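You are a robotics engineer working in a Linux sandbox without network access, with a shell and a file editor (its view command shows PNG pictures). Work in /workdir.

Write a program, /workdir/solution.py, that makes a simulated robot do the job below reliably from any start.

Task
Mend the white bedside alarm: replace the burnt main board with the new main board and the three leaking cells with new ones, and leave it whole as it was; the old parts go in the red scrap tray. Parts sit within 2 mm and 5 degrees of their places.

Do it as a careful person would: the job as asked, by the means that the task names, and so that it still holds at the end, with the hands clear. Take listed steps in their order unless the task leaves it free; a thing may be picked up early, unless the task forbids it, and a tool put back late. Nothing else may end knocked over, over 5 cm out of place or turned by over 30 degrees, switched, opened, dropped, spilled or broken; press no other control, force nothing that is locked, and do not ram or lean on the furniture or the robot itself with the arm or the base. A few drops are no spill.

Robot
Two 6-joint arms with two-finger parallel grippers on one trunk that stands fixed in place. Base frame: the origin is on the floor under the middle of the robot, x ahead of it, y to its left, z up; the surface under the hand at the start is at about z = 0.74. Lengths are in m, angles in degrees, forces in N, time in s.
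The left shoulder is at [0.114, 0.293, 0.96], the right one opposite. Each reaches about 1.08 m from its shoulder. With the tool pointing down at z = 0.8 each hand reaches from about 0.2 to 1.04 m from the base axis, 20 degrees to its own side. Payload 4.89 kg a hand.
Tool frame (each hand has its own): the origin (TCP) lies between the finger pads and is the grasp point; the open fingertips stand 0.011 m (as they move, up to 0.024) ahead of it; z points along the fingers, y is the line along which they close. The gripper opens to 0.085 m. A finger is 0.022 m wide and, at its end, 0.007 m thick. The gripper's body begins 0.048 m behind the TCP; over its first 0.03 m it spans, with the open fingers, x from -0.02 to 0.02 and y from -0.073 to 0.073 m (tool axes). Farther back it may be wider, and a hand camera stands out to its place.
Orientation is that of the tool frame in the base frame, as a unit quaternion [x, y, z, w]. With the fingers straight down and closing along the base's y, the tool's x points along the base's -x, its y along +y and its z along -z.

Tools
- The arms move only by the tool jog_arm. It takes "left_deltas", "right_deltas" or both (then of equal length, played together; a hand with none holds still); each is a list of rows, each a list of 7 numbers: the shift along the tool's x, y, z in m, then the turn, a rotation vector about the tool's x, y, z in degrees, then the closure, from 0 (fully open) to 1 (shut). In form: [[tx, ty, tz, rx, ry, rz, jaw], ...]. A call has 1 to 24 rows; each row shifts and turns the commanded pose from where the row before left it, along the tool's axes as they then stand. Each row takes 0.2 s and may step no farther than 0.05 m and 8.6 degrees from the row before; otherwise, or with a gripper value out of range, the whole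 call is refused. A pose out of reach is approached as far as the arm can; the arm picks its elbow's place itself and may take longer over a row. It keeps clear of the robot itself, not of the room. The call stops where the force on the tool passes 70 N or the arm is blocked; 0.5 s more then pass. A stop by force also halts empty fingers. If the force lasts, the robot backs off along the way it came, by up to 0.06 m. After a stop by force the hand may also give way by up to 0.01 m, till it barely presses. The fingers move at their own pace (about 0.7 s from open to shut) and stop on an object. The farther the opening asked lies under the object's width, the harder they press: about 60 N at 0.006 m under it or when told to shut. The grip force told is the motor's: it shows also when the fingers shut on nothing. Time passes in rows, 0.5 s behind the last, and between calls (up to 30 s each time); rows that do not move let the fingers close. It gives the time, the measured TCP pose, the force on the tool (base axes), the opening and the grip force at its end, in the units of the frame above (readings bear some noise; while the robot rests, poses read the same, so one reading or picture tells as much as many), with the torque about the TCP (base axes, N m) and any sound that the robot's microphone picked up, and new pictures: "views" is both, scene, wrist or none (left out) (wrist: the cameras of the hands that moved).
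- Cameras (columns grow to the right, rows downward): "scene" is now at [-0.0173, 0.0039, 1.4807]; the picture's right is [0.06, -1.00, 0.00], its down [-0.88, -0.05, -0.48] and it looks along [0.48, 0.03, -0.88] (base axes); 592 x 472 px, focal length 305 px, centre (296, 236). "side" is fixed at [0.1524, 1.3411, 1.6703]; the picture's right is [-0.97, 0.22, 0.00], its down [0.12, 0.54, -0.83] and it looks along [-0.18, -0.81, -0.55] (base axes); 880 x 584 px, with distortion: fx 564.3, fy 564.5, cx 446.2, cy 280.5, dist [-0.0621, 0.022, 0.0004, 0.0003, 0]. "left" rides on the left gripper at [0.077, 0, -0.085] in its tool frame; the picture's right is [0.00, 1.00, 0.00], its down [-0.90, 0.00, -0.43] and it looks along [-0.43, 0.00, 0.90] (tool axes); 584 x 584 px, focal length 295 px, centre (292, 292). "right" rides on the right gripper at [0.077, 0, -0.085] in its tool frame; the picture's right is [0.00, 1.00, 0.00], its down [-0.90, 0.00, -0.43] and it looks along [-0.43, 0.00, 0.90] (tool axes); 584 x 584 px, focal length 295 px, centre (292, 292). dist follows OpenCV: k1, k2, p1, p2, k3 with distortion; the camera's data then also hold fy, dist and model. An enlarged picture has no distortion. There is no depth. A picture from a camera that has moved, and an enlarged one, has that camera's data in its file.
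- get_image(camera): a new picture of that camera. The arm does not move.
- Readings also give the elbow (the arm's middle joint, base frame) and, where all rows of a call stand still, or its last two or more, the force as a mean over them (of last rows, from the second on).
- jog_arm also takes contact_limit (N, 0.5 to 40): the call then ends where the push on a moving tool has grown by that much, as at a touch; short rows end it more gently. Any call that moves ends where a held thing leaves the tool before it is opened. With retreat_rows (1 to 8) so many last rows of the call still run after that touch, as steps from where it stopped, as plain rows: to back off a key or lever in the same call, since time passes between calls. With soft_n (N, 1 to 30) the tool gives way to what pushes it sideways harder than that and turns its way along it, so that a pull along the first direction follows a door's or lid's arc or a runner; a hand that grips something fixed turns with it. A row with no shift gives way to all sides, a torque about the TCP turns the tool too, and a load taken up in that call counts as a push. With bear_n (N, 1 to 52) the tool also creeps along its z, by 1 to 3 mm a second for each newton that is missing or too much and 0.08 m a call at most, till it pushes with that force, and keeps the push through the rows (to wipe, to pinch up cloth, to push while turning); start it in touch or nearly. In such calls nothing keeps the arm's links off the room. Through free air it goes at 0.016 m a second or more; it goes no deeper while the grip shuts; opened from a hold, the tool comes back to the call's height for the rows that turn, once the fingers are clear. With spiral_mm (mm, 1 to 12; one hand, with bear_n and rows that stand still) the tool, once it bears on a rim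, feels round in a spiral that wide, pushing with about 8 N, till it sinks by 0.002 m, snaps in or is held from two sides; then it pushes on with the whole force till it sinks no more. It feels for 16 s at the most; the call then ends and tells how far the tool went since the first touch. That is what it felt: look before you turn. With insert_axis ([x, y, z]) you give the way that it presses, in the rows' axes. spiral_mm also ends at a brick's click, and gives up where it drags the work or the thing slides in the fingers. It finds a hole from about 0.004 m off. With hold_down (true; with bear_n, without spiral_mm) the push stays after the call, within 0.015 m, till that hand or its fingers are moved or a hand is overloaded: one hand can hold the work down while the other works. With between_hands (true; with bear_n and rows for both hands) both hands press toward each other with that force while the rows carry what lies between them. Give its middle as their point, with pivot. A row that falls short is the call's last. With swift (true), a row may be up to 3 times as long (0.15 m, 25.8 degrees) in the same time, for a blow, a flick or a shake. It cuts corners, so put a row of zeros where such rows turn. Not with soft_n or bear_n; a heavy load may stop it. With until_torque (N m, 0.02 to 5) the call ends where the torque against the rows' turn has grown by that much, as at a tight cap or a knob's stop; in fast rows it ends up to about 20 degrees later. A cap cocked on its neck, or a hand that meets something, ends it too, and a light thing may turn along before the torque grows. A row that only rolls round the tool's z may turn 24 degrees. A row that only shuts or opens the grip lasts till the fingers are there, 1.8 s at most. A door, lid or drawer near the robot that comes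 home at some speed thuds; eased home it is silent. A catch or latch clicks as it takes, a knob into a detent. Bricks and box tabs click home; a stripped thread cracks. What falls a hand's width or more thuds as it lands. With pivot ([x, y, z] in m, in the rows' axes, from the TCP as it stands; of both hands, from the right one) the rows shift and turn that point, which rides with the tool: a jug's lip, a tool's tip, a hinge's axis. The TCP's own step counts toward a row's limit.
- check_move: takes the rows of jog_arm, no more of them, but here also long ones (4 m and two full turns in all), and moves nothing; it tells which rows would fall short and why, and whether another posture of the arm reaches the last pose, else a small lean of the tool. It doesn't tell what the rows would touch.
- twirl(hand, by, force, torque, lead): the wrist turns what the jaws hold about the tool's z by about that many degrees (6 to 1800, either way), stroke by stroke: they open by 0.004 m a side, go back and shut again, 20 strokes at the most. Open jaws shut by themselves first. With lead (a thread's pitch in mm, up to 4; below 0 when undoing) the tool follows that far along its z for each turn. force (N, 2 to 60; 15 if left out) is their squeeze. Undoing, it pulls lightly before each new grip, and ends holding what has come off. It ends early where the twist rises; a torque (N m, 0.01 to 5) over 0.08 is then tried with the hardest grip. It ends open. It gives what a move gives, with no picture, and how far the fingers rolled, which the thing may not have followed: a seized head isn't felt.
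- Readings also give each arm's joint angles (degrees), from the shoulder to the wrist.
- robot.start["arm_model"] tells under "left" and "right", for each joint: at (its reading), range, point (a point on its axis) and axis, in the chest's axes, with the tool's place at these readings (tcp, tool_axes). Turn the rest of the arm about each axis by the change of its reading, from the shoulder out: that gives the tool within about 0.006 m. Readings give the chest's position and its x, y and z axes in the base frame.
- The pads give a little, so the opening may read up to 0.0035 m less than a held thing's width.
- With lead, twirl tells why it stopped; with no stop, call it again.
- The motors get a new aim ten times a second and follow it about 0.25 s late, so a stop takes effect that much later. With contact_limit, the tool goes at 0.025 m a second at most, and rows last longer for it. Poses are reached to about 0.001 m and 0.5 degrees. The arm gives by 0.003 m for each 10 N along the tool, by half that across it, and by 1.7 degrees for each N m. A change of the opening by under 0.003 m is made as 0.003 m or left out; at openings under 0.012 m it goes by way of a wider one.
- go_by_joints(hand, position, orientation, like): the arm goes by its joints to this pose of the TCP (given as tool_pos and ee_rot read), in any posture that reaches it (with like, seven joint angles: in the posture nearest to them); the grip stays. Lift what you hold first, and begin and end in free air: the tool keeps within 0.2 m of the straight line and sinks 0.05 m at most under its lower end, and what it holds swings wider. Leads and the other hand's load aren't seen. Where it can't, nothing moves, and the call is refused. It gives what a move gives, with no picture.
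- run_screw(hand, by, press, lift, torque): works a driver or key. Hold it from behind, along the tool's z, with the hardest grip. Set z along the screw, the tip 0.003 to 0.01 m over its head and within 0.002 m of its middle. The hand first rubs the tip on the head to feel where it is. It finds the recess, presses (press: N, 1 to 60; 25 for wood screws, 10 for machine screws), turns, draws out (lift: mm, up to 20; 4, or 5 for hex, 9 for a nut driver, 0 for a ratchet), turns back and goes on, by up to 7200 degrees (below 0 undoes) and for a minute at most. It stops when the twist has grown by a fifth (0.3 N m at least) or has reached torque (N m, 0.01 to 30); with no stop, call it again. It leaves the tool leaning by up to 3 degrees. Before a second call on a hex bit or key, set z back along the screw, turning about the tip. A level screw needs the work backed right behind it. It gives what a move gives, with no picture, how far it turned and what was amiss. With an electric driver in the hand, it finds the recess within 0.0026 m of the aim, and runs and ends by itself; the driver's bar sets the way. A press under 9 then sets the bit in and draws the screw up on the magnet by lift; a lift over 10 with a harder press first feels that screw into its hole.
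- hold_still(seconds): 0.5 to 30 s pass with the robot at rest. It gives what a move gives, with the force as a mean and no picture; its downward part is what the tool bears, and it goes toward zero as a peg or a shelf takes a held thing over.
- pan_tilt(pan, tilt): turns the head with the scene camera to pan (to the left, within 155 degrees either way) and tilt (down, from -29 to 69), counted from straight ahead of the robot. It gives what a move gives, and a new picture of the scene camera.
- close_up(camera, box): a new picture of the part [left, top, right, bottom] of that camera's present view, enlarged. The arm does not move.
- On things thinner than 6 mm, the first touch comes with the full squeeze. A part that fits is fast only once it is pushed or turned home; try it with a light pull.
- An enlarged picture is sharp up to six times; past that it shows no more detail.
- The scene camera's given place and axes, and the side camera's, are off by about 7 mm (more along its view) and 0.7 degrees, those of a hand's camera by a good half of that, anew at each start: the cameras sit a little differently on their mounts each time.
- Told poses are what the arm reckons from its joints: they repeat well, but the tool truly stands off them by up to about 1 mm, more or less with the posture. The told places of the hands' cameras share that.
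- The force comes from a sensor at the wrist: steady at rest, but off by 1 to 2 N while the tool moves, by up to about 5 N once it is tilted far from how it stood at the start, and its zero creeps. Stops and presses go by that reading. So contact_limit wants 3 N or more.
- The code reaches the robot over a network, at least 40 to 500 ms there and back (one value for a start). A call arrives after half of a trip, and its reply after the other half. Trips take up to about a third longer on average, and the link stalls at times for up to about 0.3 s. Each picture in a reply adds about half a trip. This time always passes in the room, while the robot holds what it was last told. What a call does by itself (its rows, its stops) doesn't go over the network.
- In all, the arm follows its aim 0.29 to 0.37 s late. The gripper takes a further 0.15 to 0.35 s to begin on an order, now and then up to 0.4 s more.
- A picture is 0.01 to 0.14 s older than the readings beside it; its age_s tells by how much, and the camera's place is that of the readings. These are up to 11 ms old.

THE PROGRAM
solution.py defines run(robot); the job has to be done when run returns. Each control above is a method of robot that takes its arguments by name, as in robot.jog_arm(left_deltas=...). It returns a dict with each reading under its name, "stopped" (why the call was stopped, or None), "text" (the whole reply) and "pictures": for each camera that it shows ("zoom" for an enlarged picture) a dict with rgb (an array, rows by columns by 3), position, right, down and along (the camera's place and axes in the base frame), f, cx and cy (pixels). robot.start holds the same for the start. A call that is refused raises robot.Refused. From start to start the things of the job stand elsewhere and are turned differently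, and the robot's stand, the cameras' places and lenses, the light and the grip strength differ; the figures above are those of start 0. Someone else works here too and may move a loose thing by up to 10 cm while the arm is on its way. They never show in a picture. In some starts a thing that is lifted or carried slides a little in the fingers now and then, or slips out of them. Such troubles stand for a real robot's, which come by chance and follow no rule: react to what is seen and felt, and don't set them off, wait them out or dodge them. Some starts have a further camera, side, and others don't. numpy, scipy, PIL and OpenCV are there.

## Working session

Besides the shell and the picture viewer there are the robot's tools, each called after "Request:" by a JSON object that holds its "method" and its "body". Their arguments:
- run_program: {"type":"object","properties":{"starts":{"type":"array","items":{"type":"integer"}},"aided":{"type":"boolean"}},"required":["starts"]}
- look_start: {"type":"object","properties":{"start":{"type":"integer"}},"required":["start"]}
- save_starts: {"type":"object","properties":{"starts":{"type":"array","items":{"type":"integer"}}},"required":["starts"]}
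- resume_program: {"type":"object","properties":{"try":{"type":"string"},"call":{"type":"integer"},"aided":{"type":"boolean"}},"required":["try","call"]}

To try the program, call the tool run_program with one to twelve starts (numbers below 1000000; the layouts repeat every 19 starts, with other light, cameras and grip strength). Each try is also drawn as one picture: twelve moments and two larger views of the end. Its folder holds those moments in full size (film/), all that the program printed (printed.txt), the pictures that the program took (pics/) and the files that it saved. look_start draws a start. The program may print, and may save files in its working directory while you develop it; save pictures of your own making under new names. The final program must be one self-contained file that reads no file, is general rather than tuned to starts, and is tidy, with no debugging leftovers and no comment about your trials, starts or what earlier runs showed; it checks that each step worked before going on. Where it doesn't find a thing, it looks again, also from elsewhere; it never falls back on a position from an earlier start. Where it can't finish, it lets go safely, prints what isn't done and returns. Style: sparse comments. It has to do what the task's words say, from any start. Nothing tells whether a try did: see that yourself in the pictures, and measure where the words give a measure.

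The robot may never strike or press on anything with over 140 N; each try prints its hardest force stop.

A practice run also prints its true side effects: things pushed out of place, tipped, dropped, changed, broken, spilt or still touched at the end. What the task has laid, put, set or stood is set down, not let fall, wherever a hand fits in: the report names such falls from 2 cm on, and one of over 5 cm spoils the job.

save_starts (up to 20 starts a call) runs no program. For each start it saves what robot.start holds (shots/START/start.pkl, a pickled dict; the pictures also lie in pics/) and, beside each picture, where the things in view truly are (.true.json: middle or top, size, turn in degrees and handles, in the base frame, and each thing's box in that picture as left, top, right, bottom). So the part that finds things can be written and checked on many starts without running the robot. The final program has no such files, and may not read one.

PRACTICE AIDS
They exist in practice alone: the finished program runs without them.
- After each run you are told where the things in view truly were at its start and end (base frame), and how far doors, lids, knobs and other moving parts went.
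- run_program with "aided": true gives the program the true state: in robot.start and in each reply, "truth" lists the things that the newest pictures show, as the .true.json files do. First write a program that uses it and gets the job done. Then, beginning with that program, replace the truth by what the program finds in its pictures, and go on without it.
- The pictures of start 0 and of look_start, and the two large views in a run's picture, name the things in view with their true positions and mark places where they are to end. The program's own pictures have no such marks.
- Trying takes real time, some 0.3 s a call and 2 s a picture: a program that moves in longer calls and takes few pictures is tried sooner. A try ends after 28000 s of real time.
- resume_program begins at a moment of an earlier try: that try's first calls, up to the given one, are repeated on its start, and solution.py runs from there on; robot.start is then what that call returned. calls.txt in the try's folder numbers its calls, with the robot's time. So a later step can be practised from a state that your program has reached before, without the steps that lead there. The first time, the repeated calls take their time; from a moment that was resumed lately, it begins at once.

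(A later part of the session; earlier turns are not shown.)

```bash
cd /workdir; sed -n 1,420p src/c_job.py
```

```text
# The job

class Grip:
    """A way to take a part: the tool's pose in the part's frame and the widths."""

    def __init__(self, pose, width, opening):
        self.pose, self.width, self.opening = pose, width, opening


class Part:
    """A thing on the table.

    seat: its pose in the clock; rest: height of its origin over what it lies on; carry: that
    height when it is carried; room: the half length and width that it and the fingers need.
    """

    def __init__(self, name, shape, grips=(), seat=None, rest=0.0, carry=0.036, room=(0.04, 0.04)):
        self.name, self.shape, self.grips, self.seat = name, shape, grips, seat
        self.rest, self.carry, self.room = rest, carry, room
        self.pose = self.width = None
        self.loose = self.fitted = False

    def outline(self, margin=0.0):
        box = self.shape.box + np.array([[-1], [1]]) * [margin, margin, 0]
        return apply(self.pose, lattice(*box.T))


def grips_across(z, width, opening, places):
    return [Grip(grip_at(x, 0, z, width), width, opening) for x in places]


CELL_GRIPS = (grips_across(-0.0043, 0.0105, 0.017, [0])
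              + [Grip(grip_at(0, y, -0.004, 0.0445, yaw=90), 0.0445, 0.053) for y in (0.0075, -0.0075)]
              + grips_across(-0.0043, 0.0105, 0.015, [0.016, -0.016, 0.026, -0.026])
              + [Grip(frame(yaw=yaw) @ grip_at(0.006 * s, 0, -0.0043, width, lean=20 * s, along=0.011 * s),
                      width, width + 0.007) for yaw, width in ((0, 0.0105), (90, 0.0445)) for s in (1, -1)])
BOARD_GRIPS = grips_across(-0.0035, 0.034, 0.043, [0, 0.01, -0.01])
# A board that lies flat is too thin to be taken by its edges.
BUZZER_GRIPS = [Grip(BUZZER @ grip_at(x, 0, -0.0055, 0.012), 0.012, 0.019) for x in (-0.003, -0.007)]
LID_GRIPS = grips_across(0.004, 0.055, 0.07, [0, 0.02, -0.02])
SHELL_GRIPS = grips_across(0.0062, 0.07, WIDE, [0, 0.03, -0.03])
CLOCK_GRIPS = grips_across(0.004, 0.07, WIDE, [0.044, -0.044])

# While the left hand holds the grille end, the right one leans away from it.
CELL_PULL = Grip(frame(roll=-10) @ CELL_GRIPS[0].pose, 0.0105, 0.016)
BOARD_PULL = Grip(grip_at(0.003, 0, -0.002, 0.034, lean=12), 0.034, 0.042)
SHELL_PULL = Grip(grip_at(-0.055, 0, 0.0062, 0.07, lean=27, along=0.011), 0.07, WIDE)
HOLD = grip_at(-0.053, 0, 0.013, 0.07, lean=-60)
# Case and shell are flush, so only a corner of the fingertips can take the case alone.
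PINCH = grip_at(-0.0715, 0, 0.0099, 0.07, yaw=180, lean=24, along=-0.011)
LEFT_HAND_ROOM = np.array([[[-0.135, -0.085], [-0.03, 0.085]], [[-0.205, -0.045], [-0.135, 0.045]]])
HOLD_FORCE, PULL_LIMIT, PUSH_LIMIT = 30, 50, 56

LYING = spread(0.01, 0.01, 0.01, 15, 15, 10)
LYING_CELL = spread(0.01, 0.01, 0.01, 0, 15, 10)
SLIDE = 0.0022
TRAY_FLOOR = 0.004
WORK_AREA = 0.5, 0, 0.75
MOUNT_ERROR = spread(0.005, 0.005, 0.005, 0.6, 0.6, 0.6)
MATCH, CELL_MATCH, GOOD_FIT, SURE_FIT = 0.25, 0.33, 0.6, 0.7


class Repair:
    def __init__(self, robot):
        self.link = Link(robot)
        self.left = Hand(self.link, 'left', frame(0.42, 0.58, 1.05, 180) @ POINTING_DOWN)
        self.right = Hand(self.link, 'right', frame(0.42, -0.33, 1.05, 180) @ POINTING_DOWN)
        self.floor = 0.74 + MAT_THICKNESS
        self.clock = Part('clock', CLOSED_CLOCK, CLOCK_GRIPS, carry=0.005, room=(0.085, 0.055))
        self.tray = Part('scrap tray', TRAY)
        self.lid = Part('lid', LID, LID_GRIPS, LID_SEAT, carry=0.044, room=(0.05, 0.055))
        self.shell = Part('back shell', SHELL, SHELL_GRIPS, SHELL_SEAT, room=(0.09, 0.06))
        self.old_board = Part('burnt board', OLD_BOARD, BOARD_GRIPS, BOARD_SEAT, rest=0.002)
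        self.new_board = Part('new board', NEW_BOARD, BOARD_GRIPS, BOARD_SEAT, rest=0.002)
        self.old_cells, self.new_cells = (
            [Part(f'{age} cell {n}', shape, CELL_GRIPS, seat, Cylinder.RADIUS, 0.0495)
             for n, seat in enumerate(CELL_SEATS, 1)]
            for age, shape in (('old', OLD_CELL), ('new', NEW_CELL)))
        self.parts = [self.clock, self.tray, self.lid, self.shell, self.old_board,
                      self.new_board, *self.old_cells, *self.new_cells]
        for part in (self.lid, self.shell, self.old_board, *self.old_cells):
            part.fitted = True
        self.mat = self.scene = self.obstacles = None
        self.scene_mount = self.clock_moved = np.eye(4)
        self.lookalikes = []
        self.left_at, self.left_zero, self.hold_needed = None, 0.0, True
        self.scrapped = {}

    # Moving about

    def travel(self, hand, goal):
        """Lifts the hand clear, then takes it straight to a pose."""
        if hand.part:
            short = self.floor + hand.part.carry - (hand.pose @ hand.held)[2, 3]
        else:
            short = self.floor + 0.075 - hand.pose[2, 3]
        if short > 0.002:
            hand.move(raised(hand.pose, short), 0.015)
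        hand.move(hand.arm.within_roll(goal))

    def over(self, goal):
        """The pose from which an empty hand looks at a grip and goes down to it."""
        return at_height(goal, max(goal[2, 3] + 0.055, self.floor + 0.078))

    def carrying(self, hand, pose):
        """The hand's pose that has its part over this pose, at carrying height."""
        return at_height(pose, self.floor + hand.part.carry) @ inv(hand.held)

    def left_away(self):
        left = self.left
        if self.left_at and left.push > self.left_zero:
            left.load(self.left_zero + 2)
        self.left_at = None
        left.set_opening(WIDE)
        self.travel(left, left.rest)

    def right_aside(self):
        hand = self.right
        goal = frame(self.mat[0, 3], min(self.clock.pose[1, 3], self.mat[1, 3]) - 0.3,
                     self.floor + 0.13, heading(self.clock.pose))
        if hand.pose[1, 3] > goal[1, 3] + 0.02:
            self.travel(hand, self.carrying(hand, goal) if hand.part else goal @ POINTING_DOWN)

    def make_way_for(self, hand):
        if hand is self.right:
            self.left_away()
        elif self.right.part:
            self.right_aside()
        else:
            self.travel(self.right, self.right.rest)

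    def can_grip(self, hand, pose, margin=0):
        return hand.arm.reaches(pose, margin) and hand.arm.reaches(self.over(pose), margin)

    # Finding things

    def others(self, part):
        return [other for other in self.parts if other.loose and other is not part]

    def scene_views(self, centre, size):
        """Enlarged pictures of the head camera that cover a stretch of the table."""
        views, count = [], int(np.ceil(size[1] / 0.36))
        behind = [(self.mat, np.array([[-1, 0.22, -0.02], [1, 0.5, 0.5]]))]
        for n in range(count):
            ys = centre[1] + size[1] * (np.array([n, n + 1]) / count - 0.5)
            corners = lattice(centre[0] + np.array([-0.5, 0.5]) * size[0], ys, [self.floor])
            picture = self.link.close_up('scene', self.scene.window(corners))
            views.append(View(picture, behind).remounted(self.scene_mount))
        return views

    def match(self, part, views, guess, radius, heights):
        """Takes the best match in these pictures as the part's pose, if it is good enough."""
        taken = [(other.pose, 1.1 * other.shape.box) for other in self.others(part)
                 if other.grips is part.grips or {other, part} == {self.clock, self.shell}]
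        taken += [(self.clock.pose @ other.seat, 1.1 * other.shape.box) for other in self.parts
                  if other.fitted and other.shape is part.shape]
        taken += [(self.tray.pose @ pose, 1.2 * other.shape.box) for other, pose in self.scrapped.items()
                  if other.shape is part.shape]
        views = [view.without(taken + self.lookalikes) for view in views]
        turn = 90 if part in (self.clock, self.tray, self.lid) and part.loose else 180
        pose, score = max((search(part.shape, views, at_height(guess, self.floor + z), radius, turn)
                           for z in heights), key=lambda found: found[1])
        found = score > (CELL_MATCH if part.grips is CELL_GRIPS else MATCH)
        if found:
            part.pose, part.loose = pose, True
        return found

    def survey(self):
        self.scene_mount = np.eye(4)
        for hand in (self.right, self.left):
            self.travel(hand, hand.rest)
        for pan, tilt in ((0, 58), (20, 50), (-20, 50)):
            self.scene = View(self.link.call('pan_tilt', pan=pan, tilt=tilt)['pictures']['scene'])
            self.mat, score = search(MAT, [self.scene], frame(0.5, 0.1, self.floor, -90), 0.3, 60)
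            if score > 0.15:
                break
        else:
            raise Trouble('the work mat is not to be seen')
        views = self.scene_views(self.mat[:2, 3], (0.48, 1.04))
        for part, z in ((self.clock, 0), (self.tray, 0), (self.new_board, 0.008),
                        *((cell, 0.003) for cell in self.new_cells)):
            if not self.match(part, views, self.mat, 0.5 if part in self.new_cells else 0.36, [z]):
                part.pose = self.mat
                self.find(self.right, part, 2)
        self.calibrate(self.right)
        seen = search(CLOSED_CLOCK, views, self.clock.pose, 0.05, 6)[0]
        error = frame(*(self.clock.pose - seen)[:2, 3])
        self.scene_mount = inv(self.scene.pose) @ error @ self.scene.pose
        self.scene = self.scene.remounted(self.scene_mount)
        self.mat = at_height(error @ self.mat, self.floor)
        for part in self.others(self.clock):
            part.pose = error @ part.pose
        self.map_obstacles([view.remounted(self.scene_mount) for view in views])
        self.make_way_for(self.left)
        self.calibrate(self.left)
        self.left_away()

    def map_obstacles(self, views):
        """Notes where something other than the clock, the tray and the cells stands on the mat."""
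        xs, ys = (self.mat[i, 3] + np.arange(-0.4, 0.4, 0.002) for i in (0, 1))
        points = np.dstack([*np.meshgrid(xs, ys, indexing='ij'), np.full((len(xs), len(ys)), self.floor)])
        covered = Plan(views, xs, ys, self.floor).obstacles() & (depth(self.mat, MAT.box, points) > 0.02)
        known = [(part.pose, part.shape.box + np.array([[-1], [1]]) * [0.02, 0.02, 0.003])
                 for part in (self.clock, self.tray, *self.new_cells)]
        covered &= np.any([view.without(known).shows(points) for view in views], 0)
        self.obstacles = points[::2, ::2][covered[::2, ::2]]

    def find(self, hand, part, effort):
        """Looks for a part that is not where it was; the more effort, the farther off it begins."""
        heights = [part.rest]
        if part not in (self.clock, self.tray):
            heights = part.rest + np.array([0, -MAT_THICKNESS, 0.01, 0.028])
        last = levelled(part.pose)

        def seen_from(place, radius):
            if not hand.part:
                above = frame(*place[:2, 3], self.floor + 0.2, heading(hand.pose)) @ POINTING_DOWN
                self.travel(hand, hand.arm.within_reach(above))
            return self.match(part, [hand.photo()], frame(*place[:2, 3], 0, heading(last)), radius, heights)

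        if effort == 0 and self.match(part, [hand.photo()], last, 0.13, heights):
            return
        self.make_way_for(hand)
        if effort <= 1 and seen_from(last, 0.2):
            return
        if hand.part:
            self.right_aside()
        else:
            self.travel(hand, hand.rest)
        if effort <= 2:
            views = self.scene_views(self.mat[:2, 3], (0.48, 1.04))
            middle = frame(*self.mat[:3, 3], heading(last))
            if self.match(part, views, last, 0.15, heights) or self.match(part, views, middle, 0.5, heights[:1]):
                return
        if not any(seen_from(self.mat @ frame(x, -0.03), 0.22) for x in (0.35, 0.1, -0.15)):
            raise Trouble(f'the {part.name} is not to be found')

    def spot(self, hand, part):
        """Measures a part that is near its last pose; gives the picture if it is there."""
        view = hand.photo(part.outline(0.014))
        if self.left_at and hand is self.right:
            view = view.without(self.left.blinds())
        near = (0.015, 10) if part in (self.clock, self.tray) else (0.018, 30)
        pose, score = search(part.shape, [view], levelled(part.pose), *near)
        found = score > MATCH
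        if part is self.clock:
            rims = ((0, 0), (0.0016, 0), (-0.0016, 0), (0, 0.0016), (0, -0.0016))
            guesses = [guess @ frame(*rim) for guess in (pose, part.pose) for rim in rims]
            pose, share = best_fit(part.shape, [view], guesses, reach=0.0012)
            found = score > MATCH / 2 and share > SURE_FIT
        if not found:
            return None
        part.pose = pose
        return view

    def locate(self, hand, part, standpoint):
        """Looks at a part from a standpoint that goes with its pose, until the two agree."""
        effort = 0
        for _ in range(8):
            before = part.pose
            self.travel(hand, hand.arm.within_reach(standpoint(before)))
            view = self.spot(hand, part)
            if view is None:
                self.find(hand, part, effort)
                effort += 1
            elif apart(levelled(before), part.pose)[0] < 0.012 and apart(before, part.pose)[1] < 40:
                return view
        raise Trouble(f'the {part.name} cannot be made out')

    def calibrate(self, hand):
        """Feels the clock's height and works out from four pictures how the camera sits."""
        clock = self.clock

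        def standpoint(turn, x, y, height):
            upright = frame(*clock.pose[:2, 3], self.floor + height, 180)
            upright = upright @ frame(yaw=turn - hand.arm.roll(upright @ POINTING_DOWN))
            return hand.arm.within_reach(upright @ frame(-x, -y) @ POINTING_DOWN)

        for effort in range(4):
            self.travel(hand, standpoint(0, 0.03, 0, 0.2))
            if not self.match(clock, [hand.photo(clock.outline(0.04))], clock.pose, 0.04, [0]):
                self.find(hand, clock, effort)
                continue
            hand.set_opening(0.016)
            top = clock.pose @ LID_SEAT @ grip_at(0, 0, 0.015, 0.016)
            top = at_height(frame(*top[:2, 3], 0, heading(hand.pose)) @ POINTING_DOWN, top[2, 3])
            self.travel(hand, raised(top, 0.025))
            error = hand.lower(raised(top, -0.012)) - 0.012
            self.travel(hand, raised(top, 0.04))
            hand.set_opening(WIDE)
            if abs(error) > 0.01:
                continue
            if hand is self.right:
                self.floor += error
                clock.pose = at_height(clock.pose, self.floor)
            else:
                hand.bias -= error
            views = []
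            for stand in ((75, 0.03, 0, 0.14), (0, 0.05, -0.06, 0.22),
                          (0, 0.02, 0.05, 0.11), (-75, 0.03, 0, 0.14)):
                self.travel(hand, standpoint(*stand))
                views.append(hand.photo(clock.outline(0.015)))
            outline = Shape((0.15, 0.07, 0.041), [rectangle(0.15, 0.07, 0.026),
                                                  rectangle(0.075, 0.055, 0.041, 0.014)], ())
            pose, _, rough = fit(outline, views, clock.pose, LEVEL, MOUNT_ERROR, reach=0.012)
            views = [view.remounted(rough) for view in views]
            pose, share, fine = fit(CLOSED_CLOCK, views, pose, LEVEL, MOUNT_ERROR, reach=0.001)
            if share > 0.8:
                clock.pose, hand.mount = pose, hand.mount @ rough @ fine
                return
        raise Trouble(f'the {hand.name} camera cannot be calibrated')

    # Room on the mat

    def clutter(self, part, pose, room):
        """How much is in the way of a part at this pose; 1 or more if it cannot lie there."""
        ground = apply(pose, patch(-room[0], room[0], -room[1], room[1], step=0.007))
        taken = np.zeros(len(ground), bool)
        for other in self.others(part):
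            taken |= depth(other.pose, other.shape.box, ground) > -0.006
        covered = np.sum(depth(pose, np.array([[-1], [1]]) * room, self.obstacles) > 0)
        overhang = int(depth(self.mat, MAT.box, apply(pose, lattice(*part.shape.box.T))).min() < 0.004)
        return overhang + taken.any() + taken.mean() + min(covered / 6, 1) + covered / 500

    def free_place(self, hand, part, shunned=(), reserved=()):
        """A bare place on the mat, in the right hand's reach and out of the left hand's way."""
        kept = [(self.clock.pose, box) for box in LEFT_HAND_ROOM if self.hold_needed] + list(reserved)
        footprint = patch(*part.shape.box[:, 0], *part.shape.box[:, 1], step=0.01)
        yaws = [heading(self.clock.pose), *(heading(self.mat) + np.array([0, 25, -25, -55, -90]))]
        costs = []
        for x, y, _ in patch(-0.28, 0.28, -0.125, 0.125, step=0.018):
            for yaw in yaws:
                pose = frame(*apply(self.mat, [x, y, part.rest]), yaw)
                if any(apart(pose, place)[0] < 0.04 for place in shunned):
                    continue
                in_way = max([-0.02] + [depth(*room, apply(pose, footprint)).max() for room in kept])
                stretch = max(0, norm(pose[:2, 3] - self.right.arm.points[0, :2]) - 0.8)
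                cost = (20 * self.clutter(part, pose, part.room) + (50 * in_way + 1) ** 2 + 3 * stretch
                        + apart(pose, part.pose)[0] + 0.001 * abs(wrap(yaw - yaws[0])))
                costs.append((cost, pose))
        for _, pose in sorted(costs, key=lambda entry: entry[0]):
            grip = inv(hand.held) if hand.part is part else part.grips[0].pose
            if self.can_grip(hand, pose @ grip, 4) and self.can_grip(self.right, pose @ part.grips[0].pose, 4):
                return pose
        raise Trouble(f'there is no place for the {part.name}')

    def reachable(self, pose, margin):
        """Whether the hands reach the clock at this pose, with a margin at the elbows."""
        cells = [pose @ seat @ CELL_GRIPS[0].pose for seat in CELL_SEATS[::2]]
        if not all(self.can_grip(self.right, grip, margin) for grip in cells):
            return False
        wrist = apply(inv(self.mat) @ pose @ HOLD, [0, 0, -0.3])
        return not self.hold_needed or (wrist[1] < 0.3 - 0.005 * margin and all(
            self.left.arm.reaches(pose @ grip, margin) for grip in (HOLD, PINCH)))

    def hemmed_in(self, pose):
        """How far things stand into the left hand's room if the clock lies at this pose."""
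        if not self.hold_needed:
            return 0.0
        ground = apply(pose, np.vstack([patch(*box.T.ravel(), step=0.01) for box in LEFT_HAND_ROOM]))
        return max(depth(other.pose, other.shape.box, ground).max() for other in self.others(self.clock))

    def make_room(self, margin=-2):
        """Turns or shifts the clock a little if a hand cannot get at it."""
        clock, start = self.clock, self.clock.pose
        if self.reachable(start, margin) and self.hemmed_in(start) < 0.012:
            return
        moves = lattice(np.arange(-4, 5) * 0.025, np.arange(-4, 5) * 0.025, np.arange(-6, 7) * 8.0)
        for x, y, turn in sorted(moves, key=lambda move: np.hypot(*move[:2]) + abs(move[2]) / 700):
            halfway, goal = (start @ frame(t * x, t * y, 0, t * turn) for t in (0.5, 1))
            if (self.clutter(clock, halfway, (0.07, 0.03)) < 1 and self.clutter(clock, goal, clock.room) < 1
                    and self.hemmed_in(goal) < 0.003 and self.reachable(goal, 4)):
                return self.move_clock(goal)
        if not self.reachable(start, -2):
            raise Trouble('the hands have no room at the clock')

    def move_clock(self, pose):
        clock, start = self.clock, self.clock.pose
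        in_reach = all(self.can_grip(self.right, at @ clock.grips[0].pose, 4) for at in (start, pose))
        self.transfer(self.right if in_reach and not self.right.part else self.left, clock, lambda shunned: pose)
        self.clock_moved = self.clock_moved @ inv(start) @ pose

    # Taking and putting

    def take(self, hand, part, pose, grip, slack):
        """Goes down to a grip and shuts the fingers; False if something is in the way."""
        goal = hand.arm.within_roll(pose)
        hand.set_opening(grip.opening)
        self.travel(hand, self.over(goal))
        gap = hand.lower(goal)
        if gap < slack:
            hand.settle(raised(goal, gap + 0.0007 if gap else 0))
            if hand.squeeze(grip.width):
                held = inv(hand.pose) @ part.pose
                held[1, 3] = inv(grip.pose)[1, 3]
                hand.part, hand.held, part.width, part.loose = part, held, grip.width, False
                return True
            hand.set_opening(grip.opening)
        self.travel(hand, self.over(goal))
        return False

    def fit_lying(self, shape, guess, views):
        """Fits a part that may lie high or aslant; if it is nearly flat, it is taken as flat."""
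        sight = guess[:3, 3] - views[0].pose[:3, 3]
        free = LYING_CELL if isinstance(shape, Cylinder) else LYING
        guesses = [frame(*sight * rise / sight[2]) @ guess @ frame(pitch=pitch)
                   for rise in (0, -0.006, 0.006, -0.012, 0.012) for pitch in (0, -22, 22)]
        pose, share = best_fit(shape, views, guesses, free)
        if apart(pose, levelled(pose))[1] < 3:
            pose = fit(shape, views, levelled(pose), LEVEL + spread(z=0.002), reach=0.001)[0]
            for z in self.floor - shape.box[0, 2] - np.array([0, MAT_THICKNESS]):
                if abs(pose[2, 3] - z) < 0.0015:
                    pose = fit(shape, views, at_height(pose, z), LEVEL + spread(z=0.0002), reach=0.0015)[0]
        return pose, share

    def measure_loose(self, hand, part):
        """The full pose of a loose part, from a picture from its side and one from its grip."""
        def beside(pose, aside):
```

```bash
cd /workdir; sed -n 420,810p src/c_job.py
```

```text
        def beside(pose, aside):
            pose = levelled(pose)
            inward = 1 if apply(inv(pose), WORK_AREA)[1] > 0 else -1
            return self.over(pose @ frame(-0.04, aside * inward) @ part.grips[0].pose)

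        self.lookalikes = []
        for attempt in range(6):
            side = self.locate(hand, part, partial(beside, aside=0.045 - 0.02 * (attempt % 2)))
            self.travel(hand, hand.arm.within_reach(self.over(part.pose @ part.grips[0].pose)))
            views = [side, hand.photo(part.outline(0.014))]
            if part is self.clock:
                pose, share, _ = fit(part.shape, views, part.pose, reach=0.0012)
            else:
                pose, share = self.fit_lying(part.shape, part.pose, views)
            if part.shape is NEW_BOARD:
                turned = self.fit_lying(part.shape, part.pose @ frame(yaw=180), views)
                if turned[1] > share:
                    pose, share = turned
            if part.shape is NEW_CELL and not shows_plus_signs(views, pose):
                turned = part.pose @ frame(Cylinder.MINUS + Cylinder.BAND, yaw=180)
                pose, share = self.fit_lying(part.shape, turned, views)
                if not shows_plus_signs(views, pose):
                    share = 0
            if share > GOOD_FIT:
                part.pose = pose
                return
            if attempt % 2:
                self.lookalikes.append((part.pose, 1.1 * part.shape.box))
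        raise Trouble(f'the {part.name} cannot be measured')

    def crowded(self, part, grip):
        """Whether the open fingers would come down on another part."""
        reach = grip.opening / 2 + 0.008
        fingers = np.vstack([patch(-0.012, 0.012, y, y + 0.008, step=0.003) for y in (-reach, reach - 0.008)])
        fingers = apply(part.pose @ grip.pose, fingers)
        return any(depth(other.pose, other.shape.box, fingers).max() > 0 for other in self.others(part)
                   if other is not self.tray)

    def in_tray(self, part):
        return depth(self.tray.pose, TRAY.box, part.pose[:3, 3]) > 0.008 and part.pose[2, 3] < self.floor + 0.024

    def pick_up(self, hand, part):
        """Takes up a loose part; an old one that turns out to lie in the tray is left there."""
        tried = []
        for _ in range(len(part.grips) + 3):
            self.make_way_for(hand)
            hand.set_opening(part.grips[0].opening)
            before = part.pose
            self.measure_loose(hand, part)
            if part.shape in (OLD_CELL, OLD_BOARD) and self.in_tray(part):
                return
            pose, slack, grips = part.pose, 0.0025, part.grips
            if grips is CELL_GRIPS:
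                slope = abs(pose[2, 0])
                pose, slack = levelled(pose), slack + 0.008 * slope
                grips = [grip for grip in grips if slope < 0.12 or grip.width < 0.02]
            elif grips is BOARD_GRIPS and pose[2, 3] < self.floor + 0.005:
                grips = BUZZER_GRIPS
            in_reach = [grip for grip in grips if self.can_grip(hand, pose @ grip.pose, -1)]
            if hand is self.right and not in_reach:
                self.park(self.left, part)
                continue
            grips = in_reach or grips
            if apart(before, part.pose)[0] > 0.005 or all(grip in tried for grip in grips):
                tried = []
            grip = min((g for g in grips if g not in tried), key=lambda g: self.crowded(part, g))
            tried.append(grip)
            if self.take(hand, part, pose @ grip.pose, grip, slack):
                self.travel(hand, self.carrying(hand, hand.pose @ hand.held))
                return
        raise Trouble(f'the {part.name} cannot be gripped')

    def let_go(self, hand):
        part, hand.part = hand.part, None
        part.pose = hand.pose @ hand.held
        hand.set_opening(min(WIDE, part.width + 0.006))
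        self.travel(hand, self.over(hand.pose))

    def set_down(self, hand, pose):
        """Lowers the held part to a pose and lets go; False if it meets something early."""
        part, above = hand.part, self.carrying(hand, pose)
        self.travel(hand, above)
        if hand.lower(raised(pose @ inv(hand.held), -0.012)) > 0.019:
            self.travel(hand, above)
            return False
        self.let_go(hand)
        part.pose, part.loose = pose, True
        return True

    def transfer(self, hand, part, place):
        """Brings a part to a place, picking it up again if it slips on the way."""
        shunned = []
        for _ in range(6):
            try:
                if hand.part is not part:
                    self.pick_up(hand, part)
                if hand.part is not part:
                    return
                pose = place(shunned)
                if self.set_down(hand, pose):
                    return
                shunned.append(pose)
            except Slipped as slip:
                self.dropped(slip.hand, slip.part)
        raise Trouble(f'the {part.name} cannot be set down')

    def dropped(self, hand, part):
        part.pose, part.loose = at_height(levelled(part.pose), self.floor + part.rest), True
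        hand.set_opening(part.grips[0].opening)
        self.travel(hand, self.over(hand.pose))

    def park(self, hand, part, reserved=()):
        self.make_way_for(hand)
        self.transfer(hand, part, lambda shunned: self.free_place(hand, part, shunned, reserved))

    def scrap(self, part):
        self.transfer(self.right, part, lambda shunned: self.tray_place(part, shunned))
        self.scrapped[part], part.loose = inv(self.tray.pose) @ part.pose, False

    def across_tray(self, pose):
        """The pose turned across the tray, with the hand's camera away from the left hand."""
        yaw = heading(pose) + 90
        return frame(*pose[:3, 3], yaw + 180 * round((heading(self.clock.pose) - yaw) / 180))

    def tray_place(self, part, shunned):
        """A free place on the tray's floor."""
        if apply(inv(self.clock.pose), self.tray.pose[:3, 3])[0] < 0.05:
            self.left_away()
        self.locate(self.right, self.tray,
                    lambda pose: self.carrying(self.right, self.across_tray(pose) @ frame(-0.03)))
        used = [*self.scrapped.values(), *(inv(self.tray.pose) @ pose for pose in shunned)]
        xs = (0.046, 0.01, -0.02, -0.046) if part is self.old_board else (-0.056, -0.03, -0.004, 0.022, 0.05)
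        spots = [frame(x, y, TRAY_FLOOR + part.rest) for y in (0, 0.025, -0.025) for x in xs]
        spot = max(spots, key=lambda spot: min([0.02] + [apart(spot, other)[0] for other in used]))
        return self.across_tray(self.tray.pose @ spot)

    def check_tray(self):
        """Looks that the old parts lie in the tray, and brings back those that do not."""
        for _ in range(3):
            view = self.locate(self.right, self.tray,
                               lambda pose: self.across_tray(pose) @ grip_at(-0.03, 0, 0.09, WIDE))
            self.scrapped, missing = {}, []
            for part in (self.old_board, *self.old_cells):
                if self.match(part, [view], self.tray.pose, 0.08, [TRAY_FLOOR + part.rest]) and self.in_tray(part):
                    self.scrapped[part] = inv(self.tray.pose) @ part.pose
                else:
                    missing.append(part)
                part.loose = False
            if not missing:
                return
            for part in missing:
                self.find(self.right, part, 1)
                self.scrap(part)
        raise Trouble('not all old parts are seen in the tray')

    # Taking apart

    def hold_clock(self, how):
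        """The left hand takes the grille end: the whole clock, or the front case alone."""
        left, clock = self.left, self.clock
        if self.left_at == how:
            return
        grip, standpoint = HOLD, raised(HOLD, 0.06)
        if how == 'pinch':
            grip, standpoint = PINCH, grip_at(-0.01, 0, 0.09, WIDE, yaw=180)
        for _ in range(4):
            self.left_away()
            self.make_room()
            self.right_aside()
            left.set_opening(WIDE)
            before = clock.pose
            self.locate(left, clock, lambda pose: pose @ standpoint)
            if apart(before, clock.pose)[0] > 0.02:
                continue
            goal = clock.pose @ grip
            self.travel(left, self.over(goal))
            if left.lower(raised(goal, 0.001)) < 0.002:
                left.settle(goal)
                self.left_zero = left.push
                if left.squeeze(0.07):
                    self.left_at = how
                    return
        raise Trouble('the left hand cannot hold the clock')

    def bear_down(self, force):
        """The left hand presses the clock onto the mat, so that a pull does not lift it."""
        if self.left.push < self.left_zero + force:
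            self.left.load(self.left_zero + force)

    def pull(self):
        """Pulls the gripped part up, harder and harder; tells whether it came out."""
        hand = self.right
        self.bear_down(HOLD_FORCE)
        zero, start = hand.push, hand.pose
        self.link.heard = ''
        hand.play(raised(start, 0.009), 0.002)
        while 3 < zero - hand.push < PULL_LIMIT and apart(start, hand.pose)[0] < 0.022:
            self.bear_down(zero - hand.push + 8)
            hand.shift(0.003)
        if 'pop' in self.link.heard or (abs(hand.push - zero) < 3 and self.left.width > 0.066):
            return True
        hand.load(zero)
        hand.lower(start)
        return False

    def pull_out(self, part, grip, how='hold'):
        """Takes a part out of its seat while the left hand holds the clock."""
        hand, clock = self.right, self.clock
        for _ in range(5):
            if not part.fitted:
                return
            self.hold_clock(how)
            self.bear_down(HOLD_FORCE)
            hand.set_opening(grip.opening)
            self.locate(hand, clock, lambda pose: self.over(pose @ part.seat @ grip.pose))
            part.pose = clock.pose @ part.seat
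            if self.left_at and self.take(hand, part, part.pose @ grip.pose, grip, 0.002):
                try:
                    part.fitted = not self.pull()
                    if part.fitted:
                        self.let_go(hand)
                    else:
                        self.travel(hand, self.carrying(hand, hand.pose @ hand.held))
                except Slipped:
                    self.dropped(hand, part)
                    part.fitted = part.fitted and 'pop' not in self.link.heard
                    part.loose = not part.fitted
            if part.fitted:
                self.right_aside()
                self.left_away()
        if part.fitted:
            raise Trouble(f'the {part.name} does not come out')

    def take_off_lid(self):
        self.make_room(1)
        self.shell.pose = self.clock.pose
        for_shell = self.free_place(self.right, self.shell), np.array([[-1], [1]]) * self.shell.room
        self.pull_out(self.lid, LID_GRIPS[0])
        self.clock.shape = OPEN_BAY
        self.park(self.right, self.lid, [for_shell])

    def scrap_cell(self, cell):
        self.pull_out(cell, CELL_PULL)
        self.scrap(cell)

    def take_off_shell(self):
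        self.pull_out(self.shell, SHELL_PULL, 'pinch')
        self.clock.shape = CASE
        self.park(self.right, self.shell)

    def scrap_board(self):
        self.pull_out(self.old_board, BOARD_PULL)
        self.hold_needed = False
        self.scrap(self.old_board)

    # Putting together

    def held_squarely(self):
        """Whether the right hand has its part the way that it is put in."""
        hand, part = self.right, self.right.part
        distance, angle = apart(inv(hand.held), part.grips[0].pose)
        return distance < (0.003 if part.shape is NEW_CELL else 0.035) and angle < 7

    def has_slid(self):
        hand, part = self.right, self.right.part
        part.pose = hand.pose @ hand.held
        view = hand.photo(part.outline(0.008))
        view.blinds.pop()
        sunk, share = fit_in_fingers(part.shape, view, part.pose)
        return sunk > SLIDE or share < 0.4 or hand.width < part.width - 0.0015

    def press_home(self, goal, lead, rim, force):
        """Sets the held part on its seat and presses till it snaps in."""
        hand = self.right
        hand.move(raised(goal, lead), 0.008)
        hand.settle(raised(goal, lead))
        zero = hand.push
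        self.link.heard = ''
        if hand.lower(at_height(hand.pose, goal[2, 3])) > rim:
            return False
        while ('snap' not in self.link.heard and hand.push - zero < force
               and hand.pose[2, 3] > goal[2, 3] - 0.005):
            hand.shift(-0.003)
        hand.load(zero)
        return 'snap' in self.link.heard

    def put_in(self, part, lead, rim, force, stand_off=np.eye(4)):
        """Fetches a part and fits it. It is clear of the seat at the height lead, and has
        missed if it touches above the height rim. From stand_off the clock can be seen."""
        hand, clock, seat = self.right, self.clock, part.seat
        misses, slides, self.link.heard = 0, 0, ''
        for _ in range(10):
            if part.fitted:
                return
            try:
                if hand.part is not part:
                    self.pick_up(hand, part)
                self.make_way_for(hand)
                if not self.held_squarely():
                    self.park(hand, part)
                    continue
                self.locate(hand, clock, lambda pose: self.carrying(hand, pose @ stand_off @ seat))
                if not self.reachable(clock.pose, -2):
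                    self.make_room()
                    continue
                self.travel(hand, self.carrying(hand, clock.pose @ seat))
                if slides < 2 and self.has_slid():
                    slides += 1
                    self.park(hand, part)
                    continue
                goal = clock.pose @ seat @ inv(hand.held)
                part.fitted = self.press_home(goal, lead, rim, min(PUSH_LIMIT, force + 6 * misses))
                misses += 1
                if part.fitted:
                    self.let_go(hand)
                elif misses % 2 == 0:
                    self.park(hand, part)
            except Slipped as slip:
                self.dropped(slip.hand, slip.part)
                if 'snap' in self.link.heard:
                    part.fitted, part.loose = True, False
        if not part.fitted:
            raise Trouble(f'the {part.name} does not go in')

    def fit_board(self):
        self.put_in(self.new_board, 0.009, 0.005, 25)

    def fit_shell(self):
        self.put_in(self.shell, 0.009, 0.0035, 50, frame(y=-0.087))
        self.clock.shape = OPEN_BAY

    def fit_cell(self, cell):
        self.put_in(cell, 0.012, 0.0065, 20)

    def fit_lid(self):
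        self.put_in(self.lid, 0.015, 0.007, 45, frame(y=-0.06))
        self.clock.shape = CLOSED_CLOCK

    def finish(self):
        """Looks that the clock is whole, and puts it back if it had to be moved."""
        clock = self.clock
        self.locate(self.right, clock, lambda pose: pose @ grip_at(-0.02, 0, 0.1, WIDE))
        home = clock.pose @ inv(self.clock_moved)
        if not np.allclose(self.clock_moved, np.eye(4)) and self.clutter(clock, home, clock.room) < 1:
            self.move_clock(home)

    def steps(self):
        return ([('find the parts', self.survey), ('take off the lid', self.take_off_lid)]
                + [(f'scrap {cell.name}', partial(self.scrap_cell, cell)) for cell in self.old_cells]
                + [('take off the back shell', self.take_off_shell),
                   ('scrap the burnt board', self.scrap_board),
                   ('fit the new board', self.fit_board), ('fit the back shell', self.fit_shell)]
                + [(f'fit {cell.name}', partial(self.fit_cell, cell)) for cell in self.new_cells]
                + [('fit the lid', self.fit_lid), ('check the clock', self.finish),
                   ('check the tray', self.check_tray)])

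    def withdraw(self):
        """Sets down what is held and takes both hands clear."""
        def park(hand):
            if hand.part and hand.part is not self.clock:
                self.park(hand, hand.part)

        def put_down(hand):
            if hand.part:
                hand.lower(at_height(hand.pose, self.floor))
                self.let_go(hand)

        actions = [partial(action, hand) for hand in (self.left, self.right) for action in (park, put_down)]
        for action in (*actions, self.left_away, partial(self.travel, self.right, self.right.rest)):
            try:
                action()
            except Trouble as trouble:
                print('While withdrawing:', trouble)


def run(robot):
    repair = Repair(robot)
    steps, setbacks = repair.steps(), 0
    while steps and setbacks < 3:
        name, step = steps[0]
        try:
            step()
            steps.pop(0)
        except Trouble as trouble:
            print(f'Could not {name}: {trouble}.')
            setbacks += 1
            repair.withdraw()
    repair.withdraw()
    print('Not done: ' + ', '.join(name for name, _ in steps) if steps else 'The clock is mended.')
```

```bash
cd /workdir; ls dev; cat dev/x9.py; cat dev/hook.py; cat dev/build.py; ls runs | tail -20
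```

```text
P2.npy
base.py
build.py
ck.py
d14.py
e1.py
e2.py
e3.py
e4.py
e5.py
e6.py
e7.py
e8.py
e9.py
ed.py
hook.py
kin.py
last.py
lib.py
mont.py
pv.py
sum.py
t1.py
t10.py
t11.py
t12.py
t13.py
t14.py
t15.py
t16.py
t17.py
t18.py
t19.py
t2.py
t20.py
t21.py
t22.py
t23.py
t24.py
t25.py
t26.py
t3.py
t4.py
t5.py
t6.py
t7.py
t8.py
t9.py
vt.py
x1.py
x2.py
x3.py
x4.py
x5.py
x6.py
x7.py
x8.py
x9.py
def run(robot):
    repair, k0, _L['n'] = _load(RESUME, robot); _L['link'] = repair.link; repair.link.last = robot.start
    global PINCH
    r = repair; left = r.left
    for z, lean in CASES:
        PINCH = grip_at(-0.0715, 0, z, 0.07, yaw=180, lean=lean, along=-0.011)
        r.hold_clock('pinch'); out = ['%.4f F%.1f' % (left.pose[2, 3], left.push)]
        for _ in range(5):
            st = left.jog([[*left.pose[2, :3] * -0.002, 0, 0, 0]] + STAND_STILL)
            out.append('%.4f F%.1f w%.4f %s' % (left.pose[2, 3], left.push, left.width, st[-60:-36] if st else ''))
        print(z, lean, [round(a) for a in left.reading('joint angles')], ' | '.join(out))
        r.left_away()


# ---- DEV HOOK (not part of the final program)
import time as _time, pickle as _pickle
_L = {'link': None, 'truth': [], 'depth': 0, 'n': 0}
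_LOG = open('log.txt', 'w')
def _p(T): return '(%.4f %.4f %.4f y%.1f p%.1f)' % (*T[:3, 3], heading(T), -np.degrees(np.arcsin(np.clip(T[2, 0], -1, 1))))
def _log(*a):
    k = _L['link']; print('%4d %6.1f' % (_L['n'], k.last['t'] if k else 0), ' ' * _L['depth'], *a, file=_LOG, flush=True)
def _name(shape): return next((k for k, v in globals().items() if v is shape), 'shape')
_call = Link.call
def _c(self, tool, **a):
    _L['link'] = self; _L['n'] += 1; r = _call(self, tool, **a)
    if r.get('truth'): _L['truth'] = r['truth']
    h = [x for x in r['text'].splitlines() if 'heard' in x]
    if h or r.get('stopped'): _log('!', h or '', (r.get('stopped') or '').replace('the force on the tool changed by as much as was asked', 'TOUCH').split('; the commanded')[0][:150])
    return r
Link.call = _c
def _near(P):
    ts = [t for t in _L['truth'] if any(k in t['name'] for k in ('cell', 'clock', 'main', 'lid', 'red scrap'))]
    if not ts: return ''
    t = min(ts, key=lambda t: norm(np.array(t.get('centre') or t['top']) - P[:3, 3] - [0, 0, .005]))
    return '~ %s %s %s %s' % (t['name'], t.get('centre') or t['top'], t.get('yaw'), t.get('tilt'))
_search, _fit = search, fit
def search(shape, views, guess, radius, turn=180):
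    r = _search(shape, views, guess, radius, turn); _log('search', _name(shape), 'r', radius, _p(r[0]), '%.2f' % r[1]); return r
_fits = []
def fit(shape, views, pose, *a, **k):
    r = _fit(shape, views, pose, *a, **k); _fits.append((shape, r)); return r
def _flush():
    if _fits:
        s, r = max(_fits, key=lambda f: f[1][1]); _log('fit', _name(s), _p(r[0]), '%.2f/%.2f' % (r[1], _fits[-1][1][1]), _near(r[0])); _fits.clear()
def _wrap(cls, name, after=None, enter=True):
    f = getattr(cls, name)
    def g(self, *a, **k):
        _flush()
        if enter: _log('>', name, *[x.name if hasattr(x, 'name') else x for x in a if hasattr(x, 'name') or isinstance(x, (str, int))])
        _L['depth'] += 1
        try: r = f(self, *a, **k)
        except Trouble as e: _log('EXC', name, e); raise
        finally: _flush(); _L['depth'] -= 1
        if after: _log('=', name, after(self, r, *a))
        return r
    setattr(cls, name, g)
def _h(h): return '%s %s F%s w%.4f' % (h.name, _p(h.pose), h.reading('force'), h.width)
for _n in ('survey', 'find', 'pick_up', 'pull_out', 'put_in', 'dropped', 'finish', 'hold_clock'): _wrap(Repair, _n)
_wrap(Repair, 'spot', lambda s, r, h, p: '%s %s %s' % (h.name, p.name, r is not None), False)
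_wrap(Repair, 'measure_loose', lambda s, r, h, p: _p(p.pose), False)
_wrap(Repair, 'calibrate', lambda s, r, h: 'floor %.4f bias %.4f mount %s %s clock %s' % (s.floor, h.bias, (h.mount[:3, 3] * 1e3).round(2), Rotation.from_matrix(h.mount[:3, :3]).as_rotvec(degrees=True).round(2), _p(s.clock.pose)))
_fif = fit_in_fingers
def fit_in_fingers(shape, view, pose):
    _flush(); r = _fif(shape, view, pose); _fits.clear(); _log('held sunk %.1f %.2f' % (r[0] * 1e3, r[1]), 'at', _p(pose), _near(pose)); return r
_wrap(Repair, 'has_slid', lambda s, r: 'SLID' if r else 'no', False)
_wrap(Repair, 'held_squarely', lambda s, r: '%s %s' % (r, _mm(inv(s.right.part.grips[0].pose) @ inv(s.right.held))), False)
def _mm(T): return '[%.1f %.1f %.1f y%.1f]' % (*T[:3, 3] * 1e3, heading(T))
_wrap(Repair, 'press_home', lambda s, r, g, *a: '%s off %s' % (r, ((s.right.pose - g)[:3, 3] * 1e3).round(1)), False)
_wrap(Repair, 'free_place', lambda s, r, *a: _p(r), False)
_wrap(Repair, 'transfer')
_wrap(Hand, 'settle', lambda s, r, g: 'off %s %.2f' % (((s.pose - g)[:3, 3] * 1e3).round(1), apart(s.pose, g)[1]), False)
_wrap(Hand, 'lower', lambda s, r, g, *a: 'gap %.1f side %s %s' % (r * 1e3, ((s.pose - g)[:2, 3] * 1e3).round(1), _h(s)), False)
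_wrap(Hand, 'squeeze', lambda s, r, w: '%s %s' % (r, _h(s)), False)
_wrap(Hand, 'shift', lambda s, r, u: '%.1f z%.4f F%s' % (u * 1e3, s.pose[2, 3], s.reading('force')), False)

class _Pk(_pickle.Pickler):
    def persistent_id(self, o):
        if o is _L['link'].robot: return 'robot'
        if isinstance(o, (type, Shape, Cylinder, Grip)) or (isinstance(o, list) and o and isinstance(o[0], Grip)):
            return next((k for k, v in globals().items() if v is o and not k.startswith('_')), None)
def _load(f, robot):
    u = _pickle.Unpickler(open(f, 'rb')); u.persistent_load = lambda k: robot if k == 'robot' else globals()[k]; return u.load()
_VIEWS = []
_photo = Hand.photo
def _ph(self, points=None):
    v = _photo(self, points)
    _VIEWS.append((_L['n'], self.name, v.pose, v.blinds[:], self.pose, self.held if self.part else None, _L['truth'])); return v
Hand.photo = _ph
RESUME = None
def run(robot):
    if RESUME:
        repair, k0, _L['n'] = _load(RESUME, robot); _L['link'] = repair.link; repair.link.last = robot.start
    else: repair, k0 = Repair(robot), 0
    steps = repair.steps()
    k, setbacks = k0, 0
    try:
        while k < len(steps) and setbacks < 3 and k <= globals().get('LAST', 99):
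            if _L['link'] and not setbacks:
                with open('ck%02d.pkl' % k, 'wb') as f: _Pk(f).dump((repair, k, _L['n']))
            try: _log('STEP', k, steps[k][0]); steps[k][1](); k += 1
            except Trouble as trouble:
                print(f'Could not {steps[k][0]}: {trouble}.'); setbacks += 1; repair.withdraw()
    finally: _pickle.dump(_VIEWS, open('views.pkl', 'wb'))
    repair.withdraw(); print('mended' if k == len(steps) else 'NOT DONE')
    print('calls', _L['n'], 't', repair.link.last['t'])
_wrap(Repair, 'pull', lambda s, r: '%s %s | %s' % (r, _h(s.left), _h(s.right)))
import sys
s=''.join(open('/workdir/src/'+f).read() for f in ('a_vision.py','b_robot.py','c_job.py'))
for f in sys.argv[1:]: s+= f+'\n' if '=' in f else open('/workdir/dev/'+f+'.py').read()
open('/workdir/solution.py','w').write(s); compile(s,'solution.py','exec'); print(len(s.splitlines()),'lines')
027_start7
028_start8
029_start10
029_start11
029_start5
029_start6
029_start9
030_start10
031_start10
031_start13
031_start14
031_start16
031_start18
032_start18
032_start19
032_start21
032_start23
032_start27
032_start35
033_start35
```

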